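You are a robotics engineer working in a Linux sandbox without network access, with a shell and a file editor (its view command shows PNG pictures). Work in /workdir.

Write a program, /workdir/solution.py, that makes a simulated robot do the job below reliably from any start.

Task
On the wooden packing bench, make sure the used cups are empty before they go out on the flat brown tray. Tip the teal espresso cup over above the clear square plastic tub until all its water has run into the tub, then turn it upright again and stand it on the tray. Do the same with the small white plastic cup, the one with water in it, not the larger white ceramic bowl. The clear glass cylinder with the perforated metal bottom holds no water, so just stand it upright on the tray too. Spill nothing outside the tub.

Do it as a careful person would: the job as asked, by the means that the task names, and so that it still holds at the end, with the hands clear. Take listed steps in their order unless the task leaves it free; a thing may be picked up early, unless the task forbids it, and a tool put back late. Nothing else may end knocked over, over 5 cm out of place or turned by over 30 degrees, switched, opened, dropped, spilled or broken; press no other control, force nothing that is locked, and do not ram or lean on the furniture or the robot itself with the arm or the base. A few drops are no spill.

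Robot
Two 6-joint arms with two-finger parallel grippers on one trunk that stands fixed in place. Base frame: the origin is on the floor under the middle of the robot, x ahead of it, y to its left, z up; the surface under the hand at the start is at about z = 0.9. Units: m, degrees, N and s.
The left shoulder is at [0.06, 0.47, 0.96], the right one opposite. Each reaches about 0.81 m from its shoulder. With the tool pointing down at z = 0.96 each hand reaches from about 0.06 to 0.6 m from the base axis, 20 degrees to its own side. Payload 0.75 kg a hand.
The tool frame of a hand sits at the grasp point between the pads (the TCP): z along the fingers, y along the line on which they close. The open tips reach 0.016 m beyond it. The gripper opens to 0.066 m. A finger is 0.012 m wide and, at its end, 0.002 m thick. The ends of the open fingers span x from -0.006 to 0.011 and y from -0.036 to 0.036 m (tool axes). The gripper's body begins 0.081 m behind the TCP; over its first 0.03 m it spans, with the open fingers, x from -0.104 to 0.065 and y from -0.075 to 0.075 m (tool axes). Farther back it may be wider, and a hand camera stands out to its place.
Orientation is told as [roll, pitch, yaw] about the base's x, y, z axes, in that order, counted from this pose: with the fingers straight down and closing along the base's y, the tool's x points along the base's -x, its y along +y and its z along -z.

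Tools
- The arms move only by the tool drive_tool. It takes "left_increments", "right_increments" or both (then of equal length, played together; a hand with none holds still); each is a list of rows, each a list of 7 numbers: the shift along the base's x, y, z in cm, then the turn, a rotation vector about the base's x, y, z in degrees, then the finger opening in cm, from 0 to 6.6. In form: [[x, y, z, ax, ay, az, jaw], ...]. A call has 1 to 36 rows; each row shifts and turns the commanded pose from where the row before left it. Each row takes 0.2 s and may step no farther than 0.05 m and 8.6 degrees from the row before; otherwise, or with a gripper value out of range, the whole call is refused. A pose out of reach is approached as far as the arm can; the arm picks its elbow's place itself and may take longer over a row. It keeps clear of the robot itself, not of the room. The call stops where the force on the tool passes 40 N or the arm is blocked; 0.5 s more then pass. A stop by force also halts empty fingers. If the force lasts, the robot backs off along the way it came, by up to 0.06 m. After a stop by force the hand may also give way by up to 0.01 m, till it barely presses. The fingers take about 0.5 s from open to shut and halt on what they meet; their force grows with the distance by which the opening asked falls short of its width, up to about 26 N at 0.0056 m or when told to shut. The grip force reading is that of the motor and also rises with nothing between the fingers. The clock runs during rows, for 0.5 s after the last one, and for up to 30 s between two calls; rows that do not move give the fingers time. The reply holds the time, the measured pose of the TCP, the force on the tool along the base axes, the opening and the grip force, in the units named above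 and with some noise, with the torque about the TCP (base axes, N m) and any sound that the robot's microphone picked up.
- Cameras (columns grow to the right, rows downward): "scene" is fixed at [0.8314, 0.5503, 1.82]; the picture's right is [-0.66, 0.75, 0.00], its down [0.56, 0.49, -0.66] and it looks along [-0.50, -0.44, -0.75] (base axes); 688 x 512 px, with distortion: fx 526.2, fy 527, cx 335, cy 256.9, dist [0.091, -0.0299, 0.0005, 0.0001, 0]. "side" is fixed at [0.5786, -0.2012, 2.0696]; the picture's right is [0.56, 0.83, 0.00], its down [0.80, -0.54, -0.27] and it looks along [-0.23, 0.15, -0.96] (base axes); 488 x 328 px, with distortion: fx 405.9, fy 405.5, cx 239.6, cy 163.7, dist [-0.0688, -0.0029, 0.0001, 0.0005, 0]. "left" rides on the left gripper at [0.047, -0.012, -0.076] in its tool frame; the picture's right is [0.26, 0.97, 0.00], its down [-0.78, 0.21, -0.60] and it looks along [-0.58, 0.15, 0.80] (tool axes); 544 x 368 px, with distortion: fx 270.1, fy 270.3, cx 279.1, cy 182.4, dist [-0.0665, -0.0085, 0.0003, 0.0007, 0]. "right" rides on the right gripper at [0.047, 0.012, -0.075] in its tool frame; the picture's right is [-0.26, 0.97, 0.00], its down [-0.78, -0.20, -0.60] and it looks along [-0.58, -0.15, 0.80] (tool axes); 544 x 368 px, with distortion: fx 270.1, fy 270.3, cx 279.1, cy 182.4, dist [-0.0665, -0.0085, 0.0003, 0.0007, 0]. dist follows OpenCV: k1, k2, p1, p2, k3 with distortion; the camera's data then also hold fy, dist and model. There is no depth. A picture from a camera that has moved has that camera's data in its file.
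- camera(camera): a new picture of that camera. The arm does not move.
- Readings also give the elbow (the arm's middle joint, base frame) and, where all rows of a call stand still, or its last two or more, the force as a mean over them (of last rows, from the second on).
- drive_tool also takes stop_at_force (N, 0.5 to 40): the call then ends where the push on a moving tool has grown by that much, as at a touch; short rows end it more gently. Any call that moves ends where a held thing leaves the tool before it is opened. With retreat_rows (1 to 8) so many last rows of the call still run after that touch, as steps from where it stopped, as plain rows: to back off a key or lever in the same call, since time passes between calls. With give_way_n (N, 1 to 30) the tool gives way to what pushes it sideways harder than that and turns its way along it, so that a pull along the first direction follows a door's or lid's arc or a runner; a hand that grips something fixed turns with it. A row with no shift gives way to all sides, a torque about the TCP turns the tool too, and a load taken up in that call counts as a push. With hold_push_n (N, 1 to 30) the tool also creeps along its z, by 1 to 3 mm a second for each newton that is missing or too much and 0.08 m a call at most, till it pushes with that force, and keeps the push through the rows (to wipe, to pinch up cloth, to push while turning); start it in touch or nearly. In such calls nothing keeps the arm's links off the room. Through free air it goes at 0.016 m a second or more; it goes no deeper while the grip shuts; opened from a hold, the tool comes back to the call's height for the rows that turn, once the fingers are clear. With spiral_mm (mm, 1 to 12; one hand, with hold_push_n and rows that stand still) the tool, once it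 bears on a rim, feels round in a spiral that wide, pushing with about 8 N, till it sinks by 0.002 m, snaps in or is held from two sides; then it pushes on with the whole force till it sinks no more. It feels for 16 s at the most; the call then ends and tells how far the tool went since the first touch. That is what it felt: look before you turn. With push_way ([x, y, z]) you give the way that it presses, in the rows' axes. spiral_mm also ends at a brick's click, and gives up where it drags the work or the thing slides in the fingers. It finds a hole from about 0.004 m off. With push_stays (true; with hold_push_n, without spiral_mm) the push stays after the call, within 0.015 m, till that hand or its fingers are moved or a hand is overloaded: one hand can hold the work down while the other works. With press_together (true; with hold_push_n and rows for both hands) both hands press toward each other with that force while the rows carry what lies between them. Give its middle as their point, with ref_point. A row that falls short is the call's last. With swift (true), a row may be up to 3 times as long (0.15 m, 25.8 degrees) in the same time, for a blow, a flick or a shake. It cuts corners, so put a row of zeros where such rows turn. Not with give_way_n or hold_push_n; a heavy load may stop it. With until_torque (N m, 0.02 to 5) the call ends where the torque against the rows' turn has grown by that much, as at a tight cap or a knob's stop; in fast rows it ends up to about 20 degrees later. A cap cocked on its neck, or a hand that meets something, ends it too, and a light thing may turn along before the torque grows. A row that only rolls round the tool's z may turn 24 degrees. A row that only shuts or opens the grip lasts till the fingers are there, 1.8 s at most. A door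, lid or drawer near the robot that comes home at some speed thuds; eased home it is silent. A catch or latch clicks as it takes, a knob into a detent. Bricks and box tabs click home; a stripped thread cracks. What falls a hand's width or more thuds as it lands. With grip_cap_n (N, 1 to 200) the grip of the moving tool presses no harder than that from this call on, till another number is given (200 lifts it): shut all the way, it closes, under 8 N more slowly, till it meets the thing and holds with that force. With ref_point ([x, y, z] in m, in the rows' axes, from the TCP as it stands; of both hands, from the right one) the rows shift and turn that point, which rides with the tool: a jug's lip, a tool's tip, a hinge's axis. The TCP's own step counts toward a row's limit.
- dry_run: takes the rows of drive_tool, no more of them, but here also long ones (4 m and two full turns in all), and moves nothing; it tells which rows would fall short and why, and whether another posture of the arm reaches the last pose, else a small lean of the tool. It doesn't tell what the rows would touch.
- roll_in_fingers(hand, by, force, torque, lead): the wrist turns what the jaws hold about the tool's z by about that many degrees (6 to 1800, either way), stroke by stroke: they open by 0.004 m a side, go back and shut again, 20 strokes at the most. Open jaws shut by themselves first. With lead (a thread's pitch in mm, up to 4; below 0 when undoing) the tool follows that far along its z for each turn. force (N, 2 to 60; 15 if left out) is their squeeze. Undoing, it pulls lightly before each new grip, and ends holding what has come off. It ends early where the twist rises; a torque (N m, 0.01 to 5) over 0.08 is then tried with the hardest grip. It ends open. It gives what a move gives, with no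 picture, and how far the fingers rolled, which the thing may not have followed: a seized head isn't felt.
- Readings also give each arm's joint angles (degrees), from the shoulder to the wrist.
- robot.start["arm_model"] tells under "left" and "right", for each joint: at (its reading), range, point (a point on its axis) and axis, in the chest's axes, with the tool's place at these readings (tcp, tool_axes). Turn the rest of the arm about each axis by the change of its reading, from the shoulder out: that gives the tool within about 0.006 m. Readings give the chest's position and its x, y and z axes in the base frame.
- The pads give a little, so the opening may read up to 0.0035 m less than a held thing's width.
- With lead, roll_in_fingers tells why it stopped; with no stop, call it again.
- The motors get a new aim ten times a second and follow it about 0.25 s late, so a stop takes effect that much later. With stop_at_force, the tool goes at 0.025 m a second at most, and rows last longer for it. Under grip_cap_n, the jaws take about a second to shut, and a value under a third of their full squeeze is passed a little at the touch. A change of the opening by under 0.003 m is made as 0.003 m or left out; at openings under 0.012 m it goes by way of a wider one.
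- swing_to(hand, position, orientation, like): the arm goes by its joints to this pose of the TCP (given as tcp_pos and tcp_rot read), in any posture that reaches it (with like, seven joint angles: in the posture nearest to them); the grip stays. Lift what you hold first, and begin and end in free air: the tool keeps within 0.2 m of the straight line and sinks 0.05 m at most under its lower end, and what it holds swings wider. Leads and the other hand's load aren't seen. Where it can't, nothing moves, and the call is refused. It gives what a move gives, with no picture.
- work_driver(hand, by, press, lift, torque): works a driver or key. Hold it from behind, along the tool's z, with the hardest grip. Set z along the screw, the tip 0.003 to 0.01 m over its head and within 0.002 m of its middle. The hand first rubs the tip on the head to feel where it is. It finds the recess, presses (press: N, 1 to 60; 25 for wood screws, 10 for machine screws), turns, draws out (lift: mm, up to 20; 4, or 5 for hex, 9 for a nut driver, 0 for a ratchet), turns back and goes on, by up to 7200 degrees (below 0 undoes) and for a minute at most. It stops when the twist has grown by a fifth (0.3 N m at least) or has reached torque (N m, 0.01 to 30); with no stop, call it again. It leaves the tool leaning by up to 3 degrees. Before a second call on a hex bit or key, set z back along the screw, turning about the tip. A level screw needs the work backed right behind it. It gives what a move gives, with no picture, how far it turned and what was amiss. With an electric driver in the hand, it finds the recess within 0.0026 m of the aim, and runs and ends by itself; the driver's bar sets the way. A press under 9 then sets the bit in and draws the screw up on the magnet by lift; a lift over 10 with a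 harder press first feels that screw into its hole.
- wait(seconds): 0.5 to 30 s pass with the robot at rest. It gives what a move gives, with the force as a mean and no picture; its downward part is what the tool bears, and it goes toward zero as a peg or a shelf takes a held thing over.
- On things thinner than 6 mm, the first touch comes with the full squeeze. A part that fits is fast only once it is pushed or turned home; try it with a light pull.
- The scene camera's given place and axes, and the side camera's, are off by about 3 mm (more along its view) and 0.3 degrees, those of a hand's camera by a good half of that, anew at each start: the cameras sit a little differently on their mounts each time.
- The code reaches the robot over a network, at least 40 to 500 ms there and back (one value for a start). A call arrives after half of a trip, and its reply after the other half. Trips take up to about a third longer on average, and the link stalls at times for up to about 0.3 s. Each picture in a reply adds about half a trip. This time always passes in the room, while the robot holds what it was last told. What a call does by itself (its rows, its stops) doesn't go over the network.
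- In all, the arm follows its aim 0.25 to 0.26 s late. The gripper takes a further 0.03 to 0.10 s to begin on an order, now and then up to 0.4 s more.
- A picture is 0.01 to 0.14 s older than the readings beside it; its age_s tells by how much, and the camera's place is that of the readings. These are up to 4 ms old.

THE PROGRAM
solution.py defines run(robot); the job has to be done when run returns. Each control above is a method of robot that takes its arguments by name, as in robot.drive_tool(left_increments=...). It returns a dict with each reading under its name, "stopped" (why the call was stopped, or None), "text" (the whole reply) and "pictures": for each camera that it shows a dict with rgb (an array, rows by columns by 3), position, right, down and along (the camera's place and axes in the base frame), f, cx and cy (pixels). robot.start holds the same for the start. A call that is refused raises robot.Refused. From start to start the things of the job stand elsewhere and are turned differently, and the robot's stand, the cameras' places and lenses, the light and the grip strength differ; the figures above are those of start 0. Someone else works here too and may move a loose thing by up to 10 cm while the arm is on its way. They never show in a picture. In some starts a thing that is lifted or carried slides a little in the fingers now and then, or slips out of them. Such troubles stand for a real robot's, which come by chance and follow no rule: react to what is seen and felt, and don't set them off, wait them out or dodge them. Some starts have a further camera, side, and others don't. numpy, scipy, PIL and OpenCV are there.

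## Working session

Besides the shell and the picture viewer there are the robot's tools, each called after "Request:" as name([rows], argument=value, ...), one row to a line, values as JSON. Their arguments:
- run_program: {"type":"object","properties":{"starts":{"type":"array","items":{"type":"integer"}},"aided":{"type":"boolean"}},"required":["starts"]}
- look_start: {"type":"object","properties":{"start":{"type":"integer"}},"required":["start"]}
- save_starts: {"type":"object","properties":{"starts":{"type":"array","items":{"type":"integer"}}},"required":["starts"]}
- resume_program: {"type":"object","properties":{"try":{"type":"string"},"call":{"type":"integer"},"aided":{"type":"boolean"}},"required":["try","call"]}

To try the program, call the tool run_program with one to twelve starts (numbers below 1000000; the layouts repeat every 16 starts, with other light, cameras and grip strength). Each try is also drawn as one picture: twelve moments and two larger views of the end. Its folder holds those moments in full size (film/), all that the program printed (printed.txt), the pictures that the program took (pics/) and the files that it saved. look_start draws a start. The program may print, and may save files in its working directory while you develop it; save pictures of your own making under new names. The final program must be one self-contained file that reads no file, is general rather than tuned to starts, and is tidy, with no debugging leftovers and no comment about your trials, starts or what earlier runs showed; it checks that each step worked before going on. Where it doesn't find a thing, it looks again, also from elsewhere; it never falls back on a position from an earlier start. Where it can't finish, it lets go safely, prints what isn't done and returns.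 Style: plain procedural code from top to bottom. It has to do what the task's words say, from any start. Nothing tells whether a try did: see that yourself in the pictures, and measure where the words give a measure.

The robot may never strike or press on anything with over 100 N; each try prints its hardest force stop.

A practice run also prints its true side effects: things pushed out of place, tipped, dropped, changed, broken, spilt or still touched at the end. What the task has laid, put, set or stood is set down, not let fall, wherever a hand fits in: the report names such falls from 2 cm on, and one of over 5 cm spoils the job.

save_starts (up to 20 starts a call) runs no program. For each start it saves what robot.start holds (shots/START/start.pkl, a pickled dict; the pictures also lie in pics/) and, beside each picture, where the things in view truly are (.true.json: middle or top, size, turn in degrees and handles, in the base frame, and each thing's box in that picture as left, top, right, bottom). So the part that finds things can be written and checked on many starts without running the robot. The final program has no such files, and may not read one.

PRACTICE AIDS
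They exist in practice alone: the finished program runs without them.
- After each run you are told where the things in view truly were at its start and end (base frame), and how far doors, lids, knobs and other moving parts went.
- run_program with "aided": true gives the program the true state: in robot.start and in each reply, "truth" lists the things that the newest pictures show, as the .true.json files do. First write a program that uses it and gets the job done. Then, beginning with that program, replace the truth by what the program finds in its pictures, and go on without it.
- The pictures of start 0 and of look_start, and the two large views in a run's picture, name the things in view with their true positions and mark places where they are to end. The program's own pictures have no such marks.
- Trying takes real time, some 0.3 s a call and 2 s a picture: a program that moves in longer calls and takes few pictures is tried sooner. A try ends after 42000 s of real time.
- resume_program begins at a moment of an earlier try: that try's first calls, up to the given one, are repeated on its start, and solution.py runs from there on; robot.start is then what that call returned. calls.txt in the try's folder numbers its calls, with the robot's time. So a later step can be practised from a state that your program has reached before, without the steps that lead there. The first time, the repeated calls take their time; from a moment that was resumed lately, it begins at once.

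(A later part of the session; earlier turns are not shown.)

```bash
cd /workdir && ls dev && cat dev/p0_head.py && cat dev/p1_see.py
```

```text
bad.sh
base.py
c.png
c1.png
c2.png
c3.png
c4.png
cf.py
crops.py
d1.py
data.py
dr.py
e1.py
e2.py
e3.py
em.py
fit.py
geo.py
gl.py
hc.py
lg.py
lib0.py
lib1.py
logw.py
looks.py
m1.png
m2.png
m3.png
mk.sh
mock.py
mont.py
mv.py
p0_head.py
p1_see.py
p2_plan.py
p3_move.py
p4_steps.py
pr.py
sel.py
sn.py
sp.py
sq.py
sq2.py
summ.py
t1.py
t10.py
t11.py
t2.py
t3.py
t4.py
t5.py
t6.py
t7.py
t8.py
t9.py
tb.py
tp.py
train.py
ty.py
vw.py
zs.py
"""Empty two cups into a tub, then stand them and a glass cylinder on a tray.

Poses are 4x4 matrices in the base frame (metres); angles are in degrees. A vessel's
pose sits at the middle of its rim with z along its axis; while it stands, x points
along its handle. The cups are too wide for the jaws, so every vessel is pinched by
its wall.
"""
from itertools import product

import cv2
import numpy as np
from scipy import fft, ndimage
from scipy.spatial.transform import Rotation, Slerp

X, Y, Z = 0, 1, 2
DOWN = np.diag([-1.0, 1.0, -1.0, 1.0])
SHOULDER = {"left": np.array([0.06, 0.47, 0.96]), "right": np.array([0.06, -0.47, 0.96])}
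UPPER_ARM, FOREARM, HAND = 0.3058, 0.3, 0.1997

BENCH = 0.9
TUB_TOP, TUB_HALF, TUB_FOOT_HALF, TUB_CORNER = 0.995, 0.073, 0.053, 0.028
TRAY_HALF, TRAY_FLOOR, TRAY_TOP = np.array([0.135, 0.18]), 0.904, 0.916
# Radii, height, the wall's taper, the handle's length and the slants a pinching hand may have.
VESSELS = {
    "espresso cup": dict(rim=0.0305, wall=0.028, foot=0.022, height=0.056, taper=8, handle=0.027, slants=(30, 45)),
    "white cup": dict(rim=0.032, wall=0.031, foot=0.024, height=0.045, taper=0, handle=0, slants=(30, 45)),
    "glass": dict(rim=0.035, wall=0.034, foot=0.035, height=0.085, taper=0, handle=0, slants=(10, 30)),
}

HANDLE = np.array([(36, 0, -8), (44, 0, -8), (52, 0, -8), (51, 0, -15), (50, 0, -22), (48, 0, -29), (38, 0, -33)]) / 1000

# How each thing looks: its level outlines (height, half size, corner radius), each with the weights of
# colour layers inside, on and round it. A weighted sum of 1 is a sure sight; under FAINT it is none.
LOOKS = {
    "tray": [(0.014, TRAY_HALF, 0.02, {"line on": 3.9, "wood in": -0.9, "wood round": 0.25, "misty in": -1.7,
                                       "brown in": 1.0, "brown round": -3.0})],
    "tub": [(0.095, TUB_HALF, TUB_CORNER, {"line on": 1.6, "edge on": 0.35, "wood in": -0.95, "grey on": 0.4}),
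            (0.003, TUB_FOOT_HALF, TUB_CORNER, {"line on": 0.65, "edge on": 0.7, "wood in": -0.65, "white round": -0.5,
                                                "grey in": 0.2})],
    "espresso cup": [(0.056, 0.029, 0.029, {"line on": 0.55, "teal on": 1.85, "teal in": -0.5, "white on": 0.35,
                                            "white round": -0.25, "grey on": 0.45, "misty in": 0.25, "lilac in": -0.15}),
                     (0.004, 0.022, 0.022, {"line on": 0.1, "wood in": -0.4, "misty in": -0.55, "teal in": 0.25,
                                            "lilac in": -0.25})],
    "white cup": [(0.045, 0.031, 0.031, {"line on": 0.15, "white on": 0.9, "white in": -0.45, "white round": -0.25,
                                         "grey on": -0.8, "grey in": 0.75, "lilac in": 0.4, "lilac round": -0.3}),
                  (0.004, 0.024, 0.024, {"brown in": 0.5, "grey on": 0.15})],
    "glass": [(0.085, 0.034, 0.034, {"line on": 0.6}),
              (0.004, 0.034, 0.034, {"line on": 0.25, "edge on": 0.9, "white on": 0.65, "white in": 0.4, "white round": -1.45,
                                     "grey on": 0.55, "grey in": -1.05, "teal on": -1.0, "lilac in": -0.25, "wood in": -0.1})],
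}
FAINT = 0.65
# The width of a grid cell and the yaws at which a thing is sought.
CELLS = {"tray": 0.005, "tub": 0.003, **dict.fromkeys(VESSELS, 0.0025)}
YAWS = {"tray": np.arange(-90, 90, 3), "tub": np.arange(-45, 45, 5), **dict.fromkeys(VESSELS, np.zeros(1))}

JAW_WIDE, JAW_AJAR = 0.066, 0.034
# The lip stays as deep in the tub as the hand allows, so that the water does not splash out.
POUR_TILT = [0, 30, 50, 62, 75, 90, 108]
POUR_LIP_Z = [1.0, 0.975, 0.96, 0.956, 0.961, 0.974, 0.99]
# Angles round the rim from the fingers to the lip, and how much higher each must be poured.
LIPS = {120: 0.0, 90: 0.011}
TOO_COSTLY = 40


# ---------------------------------------------------------------- geometry

def shift(x=0.0, y=0.0, z=0.0):
    xyz = np.stack(np.broadcast_arrays(x, y, z), -1)
    out = np.tile(np.eye(4), xyz.shape[:-1] + (1, 1))
    out[..., :3, 3] = xyz
    return out


def turn(axis, degrees):
    angle = np.radians(degrees)
    out = np.tile(np.eye(4), np.shape(angle) + (1, 1))
    i, j = (axis + 1) % 3, (axis + 2) % 3
    out[..., i, i] = out[..., j, j] = np.cos(angle)
    out[..., j, i], out[..., i, j] = np.sin(angle), -np.sin(angle)
    return out


def apply(pose, points):
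    """Points (n, 3) given in the frames `pose` (..., 4, 4), as (..., n, 3) outside of them."""
    return points @ np.swapaxes(pose[..., :3, :3], -1, -2) + pose[..., None, :3, 3]


def local(pose, points):
    return (points - pose[:3, 3]) @ pose[:3, :3]


def circle(radius, z=0.0, count=24):
    angle = np.arange(count) * 2 * np.pi / count
    return np.stack([radius * np.cos(angle), radius * np.sin(angle), np.full(count, z)], -1)


def wrap(degrees):
    return (degrees + 180) % 360 - 180


def bearing(vector):
    return np.degrees(np.arctan2(vector[..., 1], vector[..., 0]))


def box_distance(xy, half, corner):
    """Signed distance from the outline of a rounded rectangle."""
    q = np.abs(xy) - half + corner
    return np.linalg.norm(np.maximum(q, 0), axis=-1) + np.minimum(q.max(-1), 0) - corner


# ---------------------------------------------------------------- seeing

def project(view, points):
    """Pixels of points in the base frame; far off the picture for those outside the lens's field."""
    ray = (points - view["position"]) @ np.array([view["right"], view["down"], view["along"]]).T
    x, y = np.moveaxis(ray[..., :2] / np.maximum(ray[..., 2:], 1e-3), -1, 0)
    k1, k2, p1, p2, _ = view["dist"]
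    r2 = np.minimum(x * x + y * y, 2.5)
    gain = 1 + r2 * (k1 + r2 * k2)
    column = view["f"] * (x * gain + 2 * p1 * x * y + p2 * (r2 + 2 * x * x)) + view["cx"]
    row = view["fy"] * (y * gain + 2 * p2 * x * y + p1 * (r2 + 2 * y * y)) + view["cy"]
    return np.clip(column, -9, 9999).astype(np.float32), np.clip(row, -9, 9999).astype(np.float32)


def ramp(values, low, high):
    return np.clip((values - low) / (high - low), 0, 1)


def tones(rgb):
    """Per pixel: blue over red, green over red, and brightness, all as logarithms."""
    red, green, blue = np.moveaxis(np.log(rgb.astype(np.float32) + 8), -1, 0)
    return np.stack([blue - red, green - red, np.maximum(red, green)], -1)


def wood_tone(picture):
    """The tones of the bare bench, which tell this picture's colour cast and exposure."""
    points = np.stack(np.meshgrid(np.arange(0.28, 0.8, 0.01), np.arange(-0.7, 0.7, 0.01), [BENCH]), -1)[:, :, 0]
    samples = tones(cv2.remap(picture["rgb"], *project(picture, points), cv2.INTER_NEAREST)).reshape(-1, 3)
    blue, green, bright = samples.T
    wooden = (blue < -0.25) & (green > 0.6 * blue) & (green < 0.2 * blue)
    if wooden.sum() < 20:
        return np.float32([-0.55, -0.21, 5.4])
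    wooden &= bright >= np.percentile(bright[wooden], 95) - 0.3
    return np.median(samples[wooden & (blue <= np.percentile(blue[wooden], 70))], 0)


def colours(view, points, cell):
    """How pale, teal and bright the picture is at these points, compared with the wood."""
    blur = 0.4 * cell * view["f"] / np.linalg.norm(points.mean((0, 1)) - view["position"])
    rgb = cv2.remap(cv2.GaussianBlur(view["rgb"], (0, 0), blur), *project(view, points), cv2.INTER_LINEAR)
    pale, green, bright = np.moveaxis(tones(rgb) - view["wood"].astype(np.float32), -1, 0)
    return pale, green - 0.4 * pale, bright


def layers(view, grid, z):
    """Colour and edge maps of the level plane at height z; zero where a dark arm or nothing is seen."""
    pale, teal, bright = colours(view, np.dstack([grid, np.full(grid.shape[:2], z)]), grid[1, 0, X] - grid[0, 0, X])
    lit = ramp(bright + 2 * np.maximum(teal - 0.1, 0), -1.05, -0.75)
    clear = cv2.erode(lit, np.ones((5, 5)))
    slopes = np.array([np.gradient(cv2.GaussianBlur(tone, (0, 0), 0.8)) for tone in (pale, teal, 0.5 * bright)])
    slope = slopes[:, 0] + 1j * slopes[:, 1]
    power = cv2.GaussianBlur((np.abs(slope) ** 2).sum(0), (0, 0), 1)
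    line = ndimage.gaussian_filter((slope**2).sum(0), 0.7) / (power + 0.012**2)
    white = lit * ramp(pale, 0.2, 0.4) * ramp(np.abs(teal), 0.16, 0.08)
    return {
        "line": line * clear,
        "edge": -slope[0] / (np.abs(slope[0]) + 0.02) * clear,
        "wood": lit * ramp(pale, 0.2, 0.08),
        "misty": lit * ramp(pale, 0.08, 0.2) * ramp(pale, 0.55, 0.4) * ramp(bright, -0.5, -0.25),
        "white": white,
        "grey": white * ramp(bright, -0.1, -0.35),
        "lilac": white * ramp(pale - 2 * teal, 0.45, 0.62) * ramp(bright, -0.75, -0.5),
        "teal": lit * ramp(teal, 0.01, 0.12) * ramp(pale, 0.15, 0.35),
        "brown": lit * ramp(teal + 0.2 * bright, -0.05, -0.11) * ramp(pale, 0.45, 0.3),
    }


def stencil(layer, region, distance):
    """Weights that average a layer inside, on or round an outline, given the signed distance from it in cells."""
    if region == "in":
        weights = ramp(distance, 0, -1.6)
    else:
        middle, outer, inner = {"within": (-2.5, 2.8, 2), "on": (0, 1.7, 0.2), "round": (3.6, 2.4, 1.6)}[region]
        weights = ramp(np.abs(distance - middle), outer, inner)
    weights /= weights.sum((1, 2), keepdims=True)
    if layer in ("line", "edge"):
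        across, along = np.gradient(distance, axis=(1, 2))
        weights = weights * (across + 1j * along) ** (2 if layer == "line" else 1)
    return weights


def match(name, views, grid, yaws, rises):
    """How much each place looks like the thing's: scores by view, rise, yaw, row and column of the grid."""
    cell = CELLS[name]
    rows, columns = (fft.fftfreq(size, 1 / (size * cell)) for size in grid.shape[:2])
    offsets = ((rows[:, None] + 1j * columns) * np.exp(-1j * np.radians(yaws))[:, None, None]).astype(np.complex64)
    scores = np.zeros((len(views), len(rises), *offsets.shape), np.float32)
    for level, (height, half, corner, weights) in enumerate(LOOKS[name]):
        distance = box_distance(offsets[..., None].view(np.float32), np.float32(half), corner) / cell
        filters = {}
        for term, weight in weights.items():
            layer, region = term.split()
            filters[layer] = filters.get(layer, 0) + weight * stencil(layer, region, distance)
        filters = {layer: fft.fft2(image).conj() for layer, image in filters.items()}
        for (i, view), (j, rise) in product(enumerate(views), enumerate(rises)):
            maps = layers(view, grid, BENCH + height + rise)
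            response = fft.ifft2(sum(fft.fft2(maps[layer]) * filters[layer] for layer in filters)).real
            # A hand camera's axes are read inexactly, so a foot may appear a little beside its rim.
            slack = 7 if level and view["on_hand"] else 1
            scores[i, j] += ndimage.maximum_filter(response, (1, slack, slack))
    return scores


def handle_votes(view, rim):
    """For every 5 degrees round the espresso cup, how much of a teal handle shows there."""
    points = apply(shift(*rim) @ turn(Z, np.arange(0, 360, 5)), HANDLE)
    body = rim + np.vstack([circle(0.034), circle(0.031, -0.03), circle(0.023, -0.056)])
    hull = cv2.convexHull(np.stack(project(view, body), -1).round().astype(np.int32))
    hidden = cv2.fillConvexPoly(np.zeros(view["rgb"].shape[:2], np.uint8), hull, 1)
    pale, teal, bright = colours(view, points, 0.002)
    shown = (cv2.remap(hidden, *project(view, points), cv2.INTER_NEAREST) == 0) & (bright + 3 * teal > -1.2)
    return (shown * (ramp(teal, 0, 0.12) * ramp(pale, 0.1, 0.3) - 0.15)).sum(1)


def find(name, views, middle, half, others, enough=1.0, yaws=None, rises=(0.0,)):
    """The pose of a thing within `half` of `middle` and off the `others`; None if it is not seen well enough.

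    `rises` are the heights above the bench at which it may seem to stand.
    """
    yaws = YAWS[name] if yaws is None else yaws
    cell, margin = CELLS[name], np.max(LOOKS[name][0][1]) + 0.02
    sizes = [fft.next_fast_len(int(2 * (extent + margin) / cell)) for extent in half]
    grid = np.stack(np.meshgrid(*((np.arange(size) - size // 2) * cell for size in sizes), indexing="ij"), -1)
    free = (np.abs(grid) <= half).all(-1)
    grid += middle
    for other, pose in others.items():
        if other != "tray" and name != "tray":
            free &= np.linalg.norm(grid - pose[:2, 3], axis=-1) > (0.07 if "tub" in (name, other) else 0.045)
    scores = match(name, views, grid, yaws, rises) * free
    excess = np.maximum(scores.max((1, 2)) - FAINT, 0)
    spread = int(0.02 / cell) | 1
    evidence = ndimage.maximum_filter(excess, (1, spread, spread)).sum(0)
    if evidence.max() < enough - FAINT:
        return None
    near = np.linalg.norm(grid - grid[np.unravel_index(evidence.argmax(), sizes)], axis=-1) < 0.025
    sights, votes = [], 0
    for view, score in zip(views, scores * near):
        rise, yaw, row, column = np.unravel_index(score.argmax(), score.shape)
        place = np.array([*grid[row, column], BENCH + rises[rise] + VESSELS.get(name, {}).get("height", 0)])
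        if score.max() > FAINT:
            sights.append((score.max() - FAINT, yaws[yaw], place))
            votes += handle_votes(view, place) if name == "espresso cup" else 0
    weights, yaws, places = zip(*sights)
    yaw = yaws[np.argmax(weights)]
    if name == "espresso cup":
        yaw = 5 * ndimage.gaussian_filter1d(votes, 1, mode="wrap").argmax()
    return shift(*np.average(places, 0, weights)) @ turn(Z, yaw)


def as_view(camera, picture):
    return dict(picture, wood=wood_tone(picture), on_hand=camera in SHOULDER)
```

```bash
cd /workdir && cat dev/p2_plan.py && cat dev/p3_move.py
```

```text
# ---------------------------------------------------------------- planning

def strain(hand, tool):
    """Cost of tool poses that take the arm near a joint limit, full stretch or a singularity."""
    axis = tool[..., :3, Z]
    wrist = tool[..., :3, 3] - HAND * axis - SHOULDER[hand]
    reach = np.linalg.norm(wrist, axis=-1)
    waist = np.arctan2(wrist[..., Y], wrist[..., X])
    cosine = (FOREARM**2 + reach**2 - UPPER_ARM**2) / (2 * FOREARM * reach)
    slope = np.arcsin(wrist[..., Z] / reach) - np.arccos(np.minimum(cosine, 1))
    forearm = np.stack([np.cos(slope) * np.cos(waist), np.cos(slope) * np.sin(waist), np.sin(slope)], -1)
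    sideways = np.stack([-np.sin(waist), np.cos(waist), 0 * waist], -1)
    hinge = np.cross(forearm, axis)
    roll = np.degrees(np.arctan2((axis * sideways).sum(-1), (axis * np.cross(sideways, forearm)).sum(-1)))
    bend = np.degrees(np.arccos(np.clip((forearm * axis).sum(-1), -1, 1)))
    twist = np.degrees(np.arctan2((tool[..., :3, X] * hinge).sum(-1), (tool[..., :3, Y] * hinge).sum(-1)))
    excess = [(reach - 0.52) / 0.03, (reach - 0.57) / 0.005,
              (0.17 - np.linalg.norm(wrist[..., :2], axis=-1)) / 0.04,
              (np.abs(roll) - 120) / 10, (np.abs(twist) - 125) / 9, (bend - 110) / 3.5, (32 - bend) / 7]
    return (np.maximum(excess, 0) ** 2).sum(0)


def hand_balls(jaw):
    """The hand as balls (x, y, z, radius) in the tool frame: fingers, rail, camera, bracket, wrist."""
    balls = [(0, side * jaw / 2, 0.016 - back, 0.003 + 0.4 * back)
             for side in (-1, 1) for back in (0.005, 0.018, 0.032, 0.048, 0.066)]
    balls += [(x, y, -0.095, 0.02) for x in (-0.01, 0.01) for y in (-0.06, -0.03, 0, 0.03, 0.06)]
    balls += [(0.048, 0, -0.087, 0.026), (-0.05, 0, -0.118, 0.028), (-0.092, 0, -0.118, 0.028)]
    balls += [(0, 0, z, 0.04) for z in (-0.135, -0.17, -0.205)]
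    return np.array(balls)


def outline(name):
    """Points on a vessel's rim, foot and handle, in its own frame."""
    v = VESSELS[name]
    handle = [(v["rim"] + v["handle"], 0, -0.008), (v["foot"] + v["handle"], 0, -0.8 * v["height"])]
    return np.vstack([circle(v["rim"], 0, 8), circle(v["foot"], -v["height"], 8), handle])


def loaded_balls(name, hold, jaw=0.004):
    """The hand with a vessel in it; `hold` is the tool's pose in the vessel's frame."""
    points = local(hold, outline(name))
    return np.vstack([hand_balls(jaw), np.column_stack([points, np.full(len(points), 0.002)])])


def clearance(tool, balls, things):
    """Least distance between the balls, riding on each tool pose, and the things."""
    points = apply(tool, balls[:, :3])
    height = points[..., Z]
    nearest = np.full(height.shape, 1.0)
    for name, pose in things.items():
        xy = local(pose, points)[..., :2]
        if name == "tub":
            half = np.interp(height, [BENCH, TUB_TOP], [TUB_FOOT_HALF, TUB_HALF])
            across, top = box_distance(xy, half[..., None], TUB_CORNER), TUB_TOP
        elif name in VESSELS:
            middle = VESSELS[name]["handle"] / 2
            across = np.maximum(np.linalg.norm(xy - [middle, 0], axis=-1) - VESSELS[name]["rim"] - middle, 0)
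            top = pose[Z, 3]
        else:
            continue
        nearest = np.minimum(nearest, np.hypot(across, np.maximum(height - top, 0)))
    return (nearest - balls[:, 3]).min(-1)


def awkwardness(hand, tool, balls, things):
    """Cost of tool poses: the arm's strain and too little room round the hand."""
    return strain(hand, tool) + (np.maximum(0.035 - clearance(tool, balls, things), 0) / 0.008) ** 2


def pinch(name, side, slant, azimuth):
    """The tool's pose in a vessel's frame when it pinches the wall at `azimuth`.

    With side 1 the vessel is on the hand's left, with -1 on its right.
    """
    v = VESSELS[name]
    return (turn(Z, azimuth) @ shift(v["wall"], 0, -0.003) @ turn(Y, v["taper"])
            @ turn(Z, 90 * side) @ turn(Y, -slant) @ DOWN)


def pouring(name, hold, lip, tub, heading, tilt):
    """Tool poses that tip the held cup by `tilt` toward `heading`, in the middle of the tub."""
    side = np.sign(local(hold, np.zeros(3))[Y])
    cup = turn(Y, tilt) @ shift(-VESSELS[name]["rim"]) @ turn(Z, -bearing(hold[:3, 3]) - side * lip)
    points = apply(cup, outline(name))
    middle = (points.min(-2) + points.max(-2)) / 2
    lip_z = np.interp(tilt, POUR_TILT, POUR_LIP_Z) + LIPS[lip]
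    return shift(*tub[:2, 3]) @ turn(Z, heading) @ shift(-middle[..., X], -middle[..., Y], lip_z) @ cup @ hold


def plan_pour(hand, name, hold, lip, things):
    """Cost of the easiest pour, its tool pose at every degree of tilt, and the pose above the tub."""
    headings = np.arange(-180, 180, 7.5)
    tool = pouring(name, hold, lip, things["tub"], headings, np.array(POUR_TILT)[:, None])
    entries = shift(z=TUB_TOP + VESSELS[name]["height"] + 0.035 - POUR_LIP_Z[0] - LIPS[lip]) @ tool[0]
    costs = awkwardness(hand, tool, loaded_balls(name, hold), things)
    swing = wrap(headings[:, None] - headings)
    total, sources = costs[0] + 2 * strain(hand, entries), []
    for cost, step in zip(costs[1:], np.diff(POUR_TILT)):
        through = total + 0.5 * (swing / step) ** 2
        sources.append(through.argmin(1))
        total = through.min(1) + cost
    chosen = [total.argmin()]
    for source in sources[::-1]:
        chosen.insert(0, source[chosen[0]])
    tilts = np.arange(POUR_TILT[-1] + 1)
    heading = np.interp(tilts, POUR_TILT, np.unwrap(headings[chosen], period=360))
    return total.min() / 3, pouring(name, hold, lip, things["tub"], heading, tilts), entries[chosen[0]]


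def plan_stand(hand, name, hold, things, keep_free=()):
    """Cost and tool pose of the best way to stand the held vessel on the tray."""
    v = VESSELS[name]
    room = TRAY_HALF - v["foot"] - 0.024
    grid = np.meshgrid(np.linspace(-room[X], room[X], 13), np.linspace(-room[Y], room[Y], 17))
    xy = np.stack(grid, -1).reshape(-1, 2)
    spots = apply(things["tray"], np.column_stack([xy, 0 * xy[:, 0]]))[:, :2]
    costs = (np.maximum(0.03 - (room - np.abs(xy)), 0) / 0.025) ** 2 @ np.ones(2)
    costs += 8 * np.linalg.norm(spots - SHOULDER[hand][:2], axis=-1)
    for spot in [*keep_free, *(things[key][:2, 3] for key in VESSELS if key in things)]:
        costs += (np.maximum(0.11 - np.linalg.norm(spots - spot, axis=-1), 0) / 0.01) ** 2
    few = costs.argsort()[:90]
    spots, swings = spots[few, None], np.arange(-45, 46, 15)
    headings = bearing(spots - SHOULDER[hand][:2]) + swings - bearing(-hold[:3, X])
    tool = shift(spots[..., X], spots[..., Y], TRAY_FLOOR + v["height"]) @ turn(Z, headings) @ hold
    costs = costs[few, None] + (swings / 60) ** 2 + strain(hand, shift(z=0.025) @ tool)
    costs += awkwardness(hand, tool, loaded_balls(name, hold, JAW_AJAR), things)
    best = np.unravel_index(costs.argmin(), costs.shape)
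    return costs[best], tool[best]


def hand_for(pose):
    return min(SHOULDER, key=lambda hand: np.linalg.norm(pose[:3, 3] - SHOULDER[hand]))


def best_spots(names, things):
    """Where on the empty tray each of these vessels would be stood most easily."""
    fixed = {key: things[key] for key in ("tub", "tray")}
    spots = []
    for name in names:
        hold = pinch(name, 1, VESSELS[name]["slants"][0], 0)
        tool = plan_stand(hand_for(things[name]), name, hold, fixed)[1]
        spots.append((tool @ np.linalg.inv(hold))[:2, 3])
    return spots


def plan_pinch(hand, name, things, full, keep_free):
    """The hold and lip that suit the pick-up and all that follows it; None if it cannot be picked up."""
    others = {key: pose for key, pose in things.items() if key != name}
    azimuths = np.arange(-180, 180, 7.5)
    on_handle = lambda azimuth: (np.maximum(75 - np.abs(wrap(azimuth)), 0) / 10) ** 2 * bool(VESSELS[name]["handle"])
    options = []
    for side, (rank, slant) in product((1, -1), enumerate(VESSELS[name]["slants"])):
        holds = pinch(name, side, slant, azimuths)
        tool = things[name] @ holds
        costs = np.max([awkwardness(hand, tool @ shift(z=-back), hand_balls(JAW_AJAR), others)
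                        for back in (0, 0.04, 0.08)], 0) + strain(hand, shift(z=0.08) @ tool) + on_handle(azimuths)
        costs += (wrap(bearing(-tool[:, :3, X]) - bearing(things[name][:3, 3] - SHOULDER[hand])) / 60) ** 2
        standing = plan_stand(hand, name, holds[costs.argmin()], others, keep_free)[0]
        for lip in LIPS if full else (None,):
            picking = costs + (on_handle(azimuths + side * lip) if full else 0)
            hold = holds[picking.argmin()]
            later = standing + (plan_pour(hand, name, hold, lip, others)[0] + 200 * LIPS[lip] if full else 0)
            if picking.min() < TOO_COSTLY:
                options.append((picking.min() + later + 6 * rank, hold, lip))
    return min(options, key=lambda option: option[0])[1:] if options else None


def plan_route(hand, start, goal, balls, things):
    """Tool poses from start to goal that rise just enough to clear what stands between."""
    t = np.linspace(0, 1, 25)
    lifts = np.arange(0, 0.2, 0.0125)
    spin = Rotation.from_matrix(goal[:3, :3] @ start[:3, :3].T).as_rotvec()
    spins = [spin] if np.linalg.norm(spin) < 1.5 else [spin, spin * (1 - 2 * np.pi / np.linalg.norm(spin))]
    way = goal[:3, 3] - start[:3, 3]
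    options = []
    for spin in spins:
        for bow in (0, -0.2, 0.2, -0.45, 0.45):
            route = np.tile(np.eye(4), (len(t), 1, 1))
            route[:, :3, :3] = Rotation.from_rotvec(t[:, None] * spin).as_matrix() @ start[:3, :3]
            route[:, :3, 3] = start[:3, 3] + np.outer(t, way) + np.outer(bow * np.sin(np.pi * t), [-way[Y], way[X], 0])
            raised = shift(z=lifts)[:, None] @ route
            room = clearance(raised, balls, things)
            wanted = np.minimum(0.038, np.interp(t, [0, 0.15, 0.85, 1], [room[0, 0] - 0.001, 0.1, 0.1, room[0, -1] - 0.001]))
            low = (apply(raised, balls[:, :3])[..., Z] - balls[:, 3]).min(-1) < TRAY_TOP + 0.022
            lift = np.where((room < wanted) | low, lifts[:, None] + lifts[1], 0).max(0)
            height = route[:, Z, 3] + lift
            height = np.minimum(np.maximum.accumulate(height), np.maximum.accumulate(height[::-1])[::-1])
            route[:, Z, 3] = np.maximum(height, ndimage.uniform_filter1d(height, 3))
            options.append((strain(hand, route).max() + 4 * abs(bow) + 20 * lift.max() + np.linalg.norm(spin), route))
    return [*min(options, key=lambda option: option[0])[1], goal]


# ---------------------------------------------------------------- moving

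def tool_pose(job, hand):
    pose = shift(*job["reading"][hand + "_tcp_pos"])
    pose[:3, :3] = Rotation.from_euler("xyz", job["reading"][hand + "_tcp_rot"], degrees=True).as_matrix()
    return pose @ DOWN


def drive(job, hand, steps):
    """Play rows of (shift in m, rotation vector in degrees); True if they all ran."""
    rows = [[*(100 * step[:3]), *step[3:], 100 * job["jaw"][hand]] for step in steps]
    for first in range(0, len(rows), 36):
        part = [[float(value) for value in row] for row in rows[first:first + 36]]
        job["reading"] = job["robot"].drive_tool(**{hand + "_increments": part})
        if job["reading"]["stopped"] or "out of reach" in job["reading"]["text"]:
            job["aim"][hand] = tool_pose(job, hand)
            return False
    return True


def follow(job, hand, route, speed, spin):
    """Lead the commanded pose smoothly through `route`, at most `speed` m/s and `spin` degrees/s."""
    route = np.array([job["aim"][hand], *route])
    places, turns = route[:, :3, 3], Rotation.from_matrix(route[:, :3, :3])
    seconds = np.maximum(np.linalg.norm(np.diff(places, axis=0), axis=1) / speed,
                         np.degrees((turns[1:] * turns[:-1].inv()).magnitude()) / spin)
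    clock = np.concatenate([[0], np.cumsum(seconds + 1e-6)])
    ticks = np.linspace(0, clock[-1], int(np.ceil(clock[-1] / 0.2)) + 1)
    ease = 3 if len(ticks) > 3 else 1
    ticks = np.pad(ticks, ease // 2, mode="edge")
    places = np.stack([np.interp(ticks, clock, axis) for axis in places.T], 1)
    places = ndimage.uniform_filter1d(places, ease, axis=0, mode="nearest")
    frames = ndimage.uniform_filter1d(Slerp(clock, turns)(ticks).as_matrix(), ease, axis=0, mode="nearest")
    turns = Rotation.from_matrix(frames)
    job["aim"][hand] = route[-1]
    return drive(job, hand, np.hstack([np.diff(places, axis=0), (turns[1:] * turns[:-1].inv()).as_rotvec(degrees=True)]))


def lag(job, hand):
    """The shift from where the soft arm has come to rest to where it is told to be."""
    return shift(*(job["aim"][hand] - tool_pose(job, hand))[:3, 3])


def set_jaw(job, hand, opening):
    job["jaw"][hand] = opening
    return drive(job, hand, np.zeros((1, 6)))
```

```bash
cd /workdir && cat dev/p4_steps.py && cat dev/logw.py && cat dev/mock.py && cat dev/mk.sh; ls /workdir /workdir/tries 2>/dev/null | head -80
```

```text
def travel(job, hand, goal, balls, things, speed, then=()):
    return follow(job, hand, [*plan_route(hand, job["aim"][hand], goal, balls, things), *then], speed, 40)


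def rise(job, hand, height):
    return follow(job, hand, [shift(z=height) @ job["aim"][hand]], 0.1, 20)


def go_home(job, hand):
    job["jaw"][hand] = JAW_AJAR
    return travel(job, hand, job["home"][hand], hand_balls(JAW_AJAR), job["things"], 0.22)


def holding(job, hand):
    return 0.0008 < job["reading"][hand + "_finger_gap"] < 0.009


# ---------------------------------------------------------------- steps

def besides(job, name):
    return {key: pose for key, pose in job["things"].items() if key != name}


def gap_between(pose, other):
    return np.linalg.norm(pose[:2, 3] - other[:2, 3])


def keep_free(job, name):
    return best_spots([key for key in job["waiting"] if key != name and key in job["things"]], job["things"])


def still_there(job, name, hand, limit):
    """Look at a thing afresh and note its place; True if it is within `limit` of where it was."""
    before = job["things"][name]
    job["robot"].tag = name[:3] + job["stage"]
    found = find(job, name, look(job, hand, *job["fixed"]), before)
    if found is not None:
        job["things"][name] = found
    return found is not None and gap_between(found, before) < limit


def close_in(job, hand, name, hold):
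    """Bring the open fingers astride the wall in stages, looking at each; False if the vessel moved."""
    things = job["things"]
    job["jaw"][hand] = JAW_WIDE
    if not travel(job, hand, things[name] @ hold @ shift(0.005, 0, -0.08), hand_balls(JAW_WIDE), things, 0.2):
        return False
    job["stage"] = "far"
    if not still_there(job, name, hand, 0.025):
        return False
    job["jaw"][hand] = JAW_AJAR
    for back in (0.04, 0.0):
        job["stage"] = "near" if back else "at"
        if not (follow(job, hand, [things[name] @ hold @ shift(z=-back)], 0.06, 20) and still_there(job, name, hand, 0.012)):
            rise(job, hand, 0.08 - back)
            return False
    return True


def pick_up(job, name, full):
    """Pinch a vessel and lift it. Returns the hand, the hold and the lip to pour over, or None."""
    for _ in range(5):
        hand = hand_for(job["things"][name])
        plan = plan_pinch(hand, name, job["things"], full, keep_free(job, name))
        if plan is None:
            return None
        job["robot"].extra = dict(name=name, hold=plan[0], hand=hand)
        if close_in(job, hand, name, plan[0]):
            set_jaw(job, hand, 0)
            if holding(job, hand):
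                return hand, *plan
            set_jaw(job, hand, JAW_AJAR)
            rise(job, hand, 0.08)
    return None


def pour(job, name, hand, hold, lip):
    """Empty the held cup into the tub and turn it upright again. True if it was tipped right over."""
    balls = loaded_balls(name, hold)
    for _ in range(4):
        _, path, entry = plan_pour(hand, name, hold, lip, besides(job, name))
        hover = shift(z=-0.023) @ entry
        job["stage"] = "hover"
        ready = travel(job, hand, entry, balls, besides(job, name), 0.15, [hover]) and still_there(job, "tub", hand, 0.015)
        tipped = False
        if ready:
            job["stage"] = "low"
            ready = follow(job, hand, shift(z=0.012) @ path[10:45], 0.07, 30) and still_there(job, "tub", hand, 0.015)
        if ready:
            tipped = follow(job, hand, lag(job, hand) @ path[46:77], 0.05, 11)
            job["robot"].tag = name[:3] + "mid"; look(job, hand, *job["fixed"])
            tipped = tipped and follow(job, hand, lag(job, hand) @ path[78:], 0.05, 14) and drive(job, hand, np.zeros((3, 6)))
            job["robot"].tag = name[:3] + "end"; look(job, hand, *job["fixed"])
        if not holding(job, hand):
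            return False
        tilt = np.degrees(np.arccos((job["aim"][hand] @ np.linalg.inv(hold))[Z, Z]))
        follow(job, hand, [*(shift(z=0.025) @ path[20:max(int(tilt) - 6, 0)][::-1]), entry], 0.1, 35)
        if tipped or not holding(job, hand):
            return tipped
    return False


def stand(job, name, hand, hold):
    """Set the held vessel down on the tray and let go. False if that was not possible."""
    for _ in range(4):
        tool = plan_stand(hand, name, hold, besides(job, name), keep_free(job, name))[1]
        job["stage"] = "above"
        arrived = travel(job, hand, shift(z=0.035) @ tool, loaded_balls(name, hold), besides(job, name), 0.15)
        if not holding(job, hand):
            return False
        if arrived and still_there(job, "tray", hand, 0.012):
            follow(job, hand, [shift(z=-0.004) @ tool], 0.04, 15)
            job["things"][name] = tool @ np.linalg.inv(hold)
            set_jaw(job, hand, JAW_AJAR)
            rise(job, hand, 0.075)
            job["stage"] = "left"
            return still_there(job, name, hand, 0.03)
    return False


def put_away(job, name):
    full = name != "glass"
    for _ in range(3):
        grip = pick_up(job, name, full)
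        if grip is None:
            return False
        hand, hold, lip = grip
        if full and pour(job, name, hand, hold, lip):
            full = False
        if not full and holding(job, hand) and stand(job, name, hand, hold):
            return True
        print("lost", name)
        if holding(job, hand):
            return False
        rise(job, hand, 0.06)
        job["stage"] = "lost"
        still_there(job, name, hand, 1)
        if job["things"][name][Z, Z] < 0.9:
            return False
    return False


def body(robot):
    job = dict(robot=robot, reading=robot.start, jaw=dict.fromkeys(SHOULDER, JAW_WIDE), waiting=list(VESSELS))
    job["home"] = {hand: tool_pose(job, hand) for hand in SHOULDER}
    job["aim"] = dict(job["home"])
    job["fixed"] = [camera for camera in robot.start["pictures"] if camera not in SHOULDER]
    job["things"] = from_truth(robot.seen.values())
    for name in VESSELS:
        done = put_away(job, name)
        _bi.print(name, done)
        job["waiting"].remove(name)
        if name != "espresso cup":
            go_home(job, "right" if name != "glass" else "left")
    robot.tag = "final"
    look(job, *job["fixed"])


def look(job, *cameras):
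    return [job["robot"].camera(camera=camera)["pictures"][camera] for camera in cameras]


def find(job, name, views, before):
    pose = from_truth(job["robot"].seen.values())[name]
    if name in ("white cup", "glass"):
        pose[:3, :3] = before[:3, :3]
    return pose


# ---- development logger
import pickle as _pk, time as _tm, builtins as _bi
_LF=[]
def print(*a):
    if not _LF: _LF.append(open('log.txt','w'))
    _bi.print(*a,file=_LF[0],flush=True)
np.set_printoptions(precision=4,suppress=True,linewidth=220)
NAMES={'espresso cup':'espresso cup','powder measure':'white cup','scoop cup':'white cup','grounds cylinder':'glass','food tub':'tub','serving tray':'tray'}
def from_truth(ts):
    W={}
    for t in ts:
        n=NAMES.get(t['name'])
        if n in VESSELS: W[n]=shift(*t['centre'][:2],t['foot_top_z'][1])@turn(Z,t['yaw'])@shift(-VESSELS[n]['handle']/2)
        elif n: W[n]=shift(*t['centre'][:2],BENCH)@turn(Z,t['yaw']-(90 if n=='tray' else 0))
    return W
class Log:
    def __init__(s,robot):
        s.r=robot; s.start=robot.start; s.Refused=robot.Refused; s.n=0; s.last=robot.start; s.tag=''; s.seen={}; s.recs=[]; s.extra=None
        s.note(robot.start)
    def note(s,r):
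        for t in r.get('truth') or []:
            n=NAMES.get(t['name'])
            if not n: continue
            o=s.seen.get(n)
            if o and (np.linalg.norm(np.subtract(o['centre'],t['centre']))>.002 or abs(o['yaw']-t['yaw'])>3): print('      truth',n,t['centre'],t['yaw'],t['tilt'],t['foot_top_z'])
            s.seen[n]=t
    def show(s,r,h,what):
        s.n+=1; s.last=r
        print(s.n,s.tag,what,'t',r['time_s'],h,r[h+'_tcp_pos'],r[h+'_tcp_rot'],'F',r[h+'_contact_force'],'gap',r[h+'_finger_gap'],r[h+'_gripper_force'],r[h+'_joint angles'],r['stopped'] or '',[l for l in r['text'].split('\n') if l and not l.startswith(('left_','right_','time','chest','truth','stops so far')) and 'joints allow' not in l] or '')
        s.note(r)
    def drive_tool(s,**k):
        r=s.r.drive_tool(**k); h='left' if 'left_increments' in k else 'right'
        s.show(r,h,'rows%d'%len(k[h+'_increments'])); s.recs.append(dict(tag=s.tag,k=k,r={a:b for a,b in r.items() if a not in('pictures',)})); return r
    def wait(s,**k):
        r=s.r.wait(**k); s.show(r,'right','wait'); return r
    def dry_run(s,**k):
        s.n+=1; return s.r.dry_run(**k)
    def camera(s,camera):
        r=s.r.camera(camera=camera); s.n+=1; s.note(r)
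        _pk.dump(dict(cam=camera,tag=s.tag,pic=r['pictures'][camera],truth=r.get('truth'),seen=dict(s.seen),extra=s.extra,r={k:v for k,v in s.last.items() if k not in('pictures','truth')}),open(f"snap_{s.n:03d}_{camera}_{s.tag}.pkl",'wb'))
        return r
    def done(s):
        _pk.dump(s.recs,open('moves.pkl','wb'))
def run(robot):
    L=Log(robot)
    try: body(L)
    finally: L.done()
# kinematic smoke test: python3 mock.py START...
import sys,pickle,json,os,runpy,numpy as np,copy,time
from scipy.spatial.transform import Rotation as R
class M:
    class Refused(Exception): pass
    def __init__(s,n):
        s.start=pickle.load(open(f'/workdir/shots/{n}/start.pkl','rb')); ts={}
        for c in s.start['pictures']:
            j=json.load(open(f'/workdir/shots/{n}/pics/000_{c}.true.json'))
            for t in (j if isinstance(j,list) else j['things']): ts[t['name']]=t
        s.start['truth']=list(ts.values()); s.r=copy.deepcopy({k:v for k,v in s.start.items() if k!='pictures'}); s.r['text']=''; s.r['stopped']=None; s.held={}
    def drive_tool(s,**k):
        for h in('left','right'):
            rows=k.get(h+'_increments') or []
            assert len(rows)<=36
            for row in rows:
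                assert np.linalg.norm(row[:3])<=5 and np.linalg.norm(row[3:6])<=8.6 and 0<=row[6]<=6.6+1e-9,row
                p=np.array(s.r[h+'_tcp_pos'])+np.array(row[:3])/100; q=R.from_rotvec(row[3:6],degrees=True)*R.from_euler('xyz',s.r[h+'_tcp_rot'],degrees=True)
                s.r[h+'_tcp_pos']=p.round(6).tolist(); s.r[h+'_tcp_rot']=q.as_euler('xyz',degrees=True).round(4).tolist(); s.r[h+'_finger_gap']=max(row[6]/100,.003); s.r['time_s']+=.2
                if row[6]==0 and h not in s.held:
                    t=min(s.r['truth'],key=lambda t:np.linalg.norm(np.subtract(t['centre'],p))); s.held[h]=(t,q.inv().apply(np.subtract(t['centre'],p)),q,t['yaw'])
                if row[6]>0: s.held.pop(h,None)
                if h in s.held:
                    t,o,q0,y=s.held[h]; t['centre']=(p+q.apply(o)).tolist(); t['yaw']=y+(q*q0.inv()).as_euler('xyz',degrees=True)[2]
        s.r['time_s']=round(s.r['time_s']+.7,1); return copy.deepcopy(s.r)
    def wait(s,seconds): s.r['time_s']+=seconds; return copy.deepcopy(s.r)
    def camera(s,camera): s.r['time_s']+=.2; return dict(pictures={camera:s.start['pictures'][camera]},truth=copy.deepcopy(s.r['truth']))
os.makedirs('/tmp/mock',exist_ok=True); os.chdir('/tmp/mock')
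for n in sys.argv[1:]:
    m=M(n); t=time.time(); runpy.run_path('/workdir/solution.py')['run'](m); print(n,'robot s',round(m.r['time_s']),'cpu',round(time.time()-t,1))
    os.system('rm -f /tmp/mock/*.pkl')
cd /workdir/dev; cat p0_head.py looks.py p1_see.py p2_plan.py p3_move.py logw.py > lib1.py; echo "print=_bi.print" >> lib1.py
/workdir:
dev
pics
runs
shots
solution.py
start0
```

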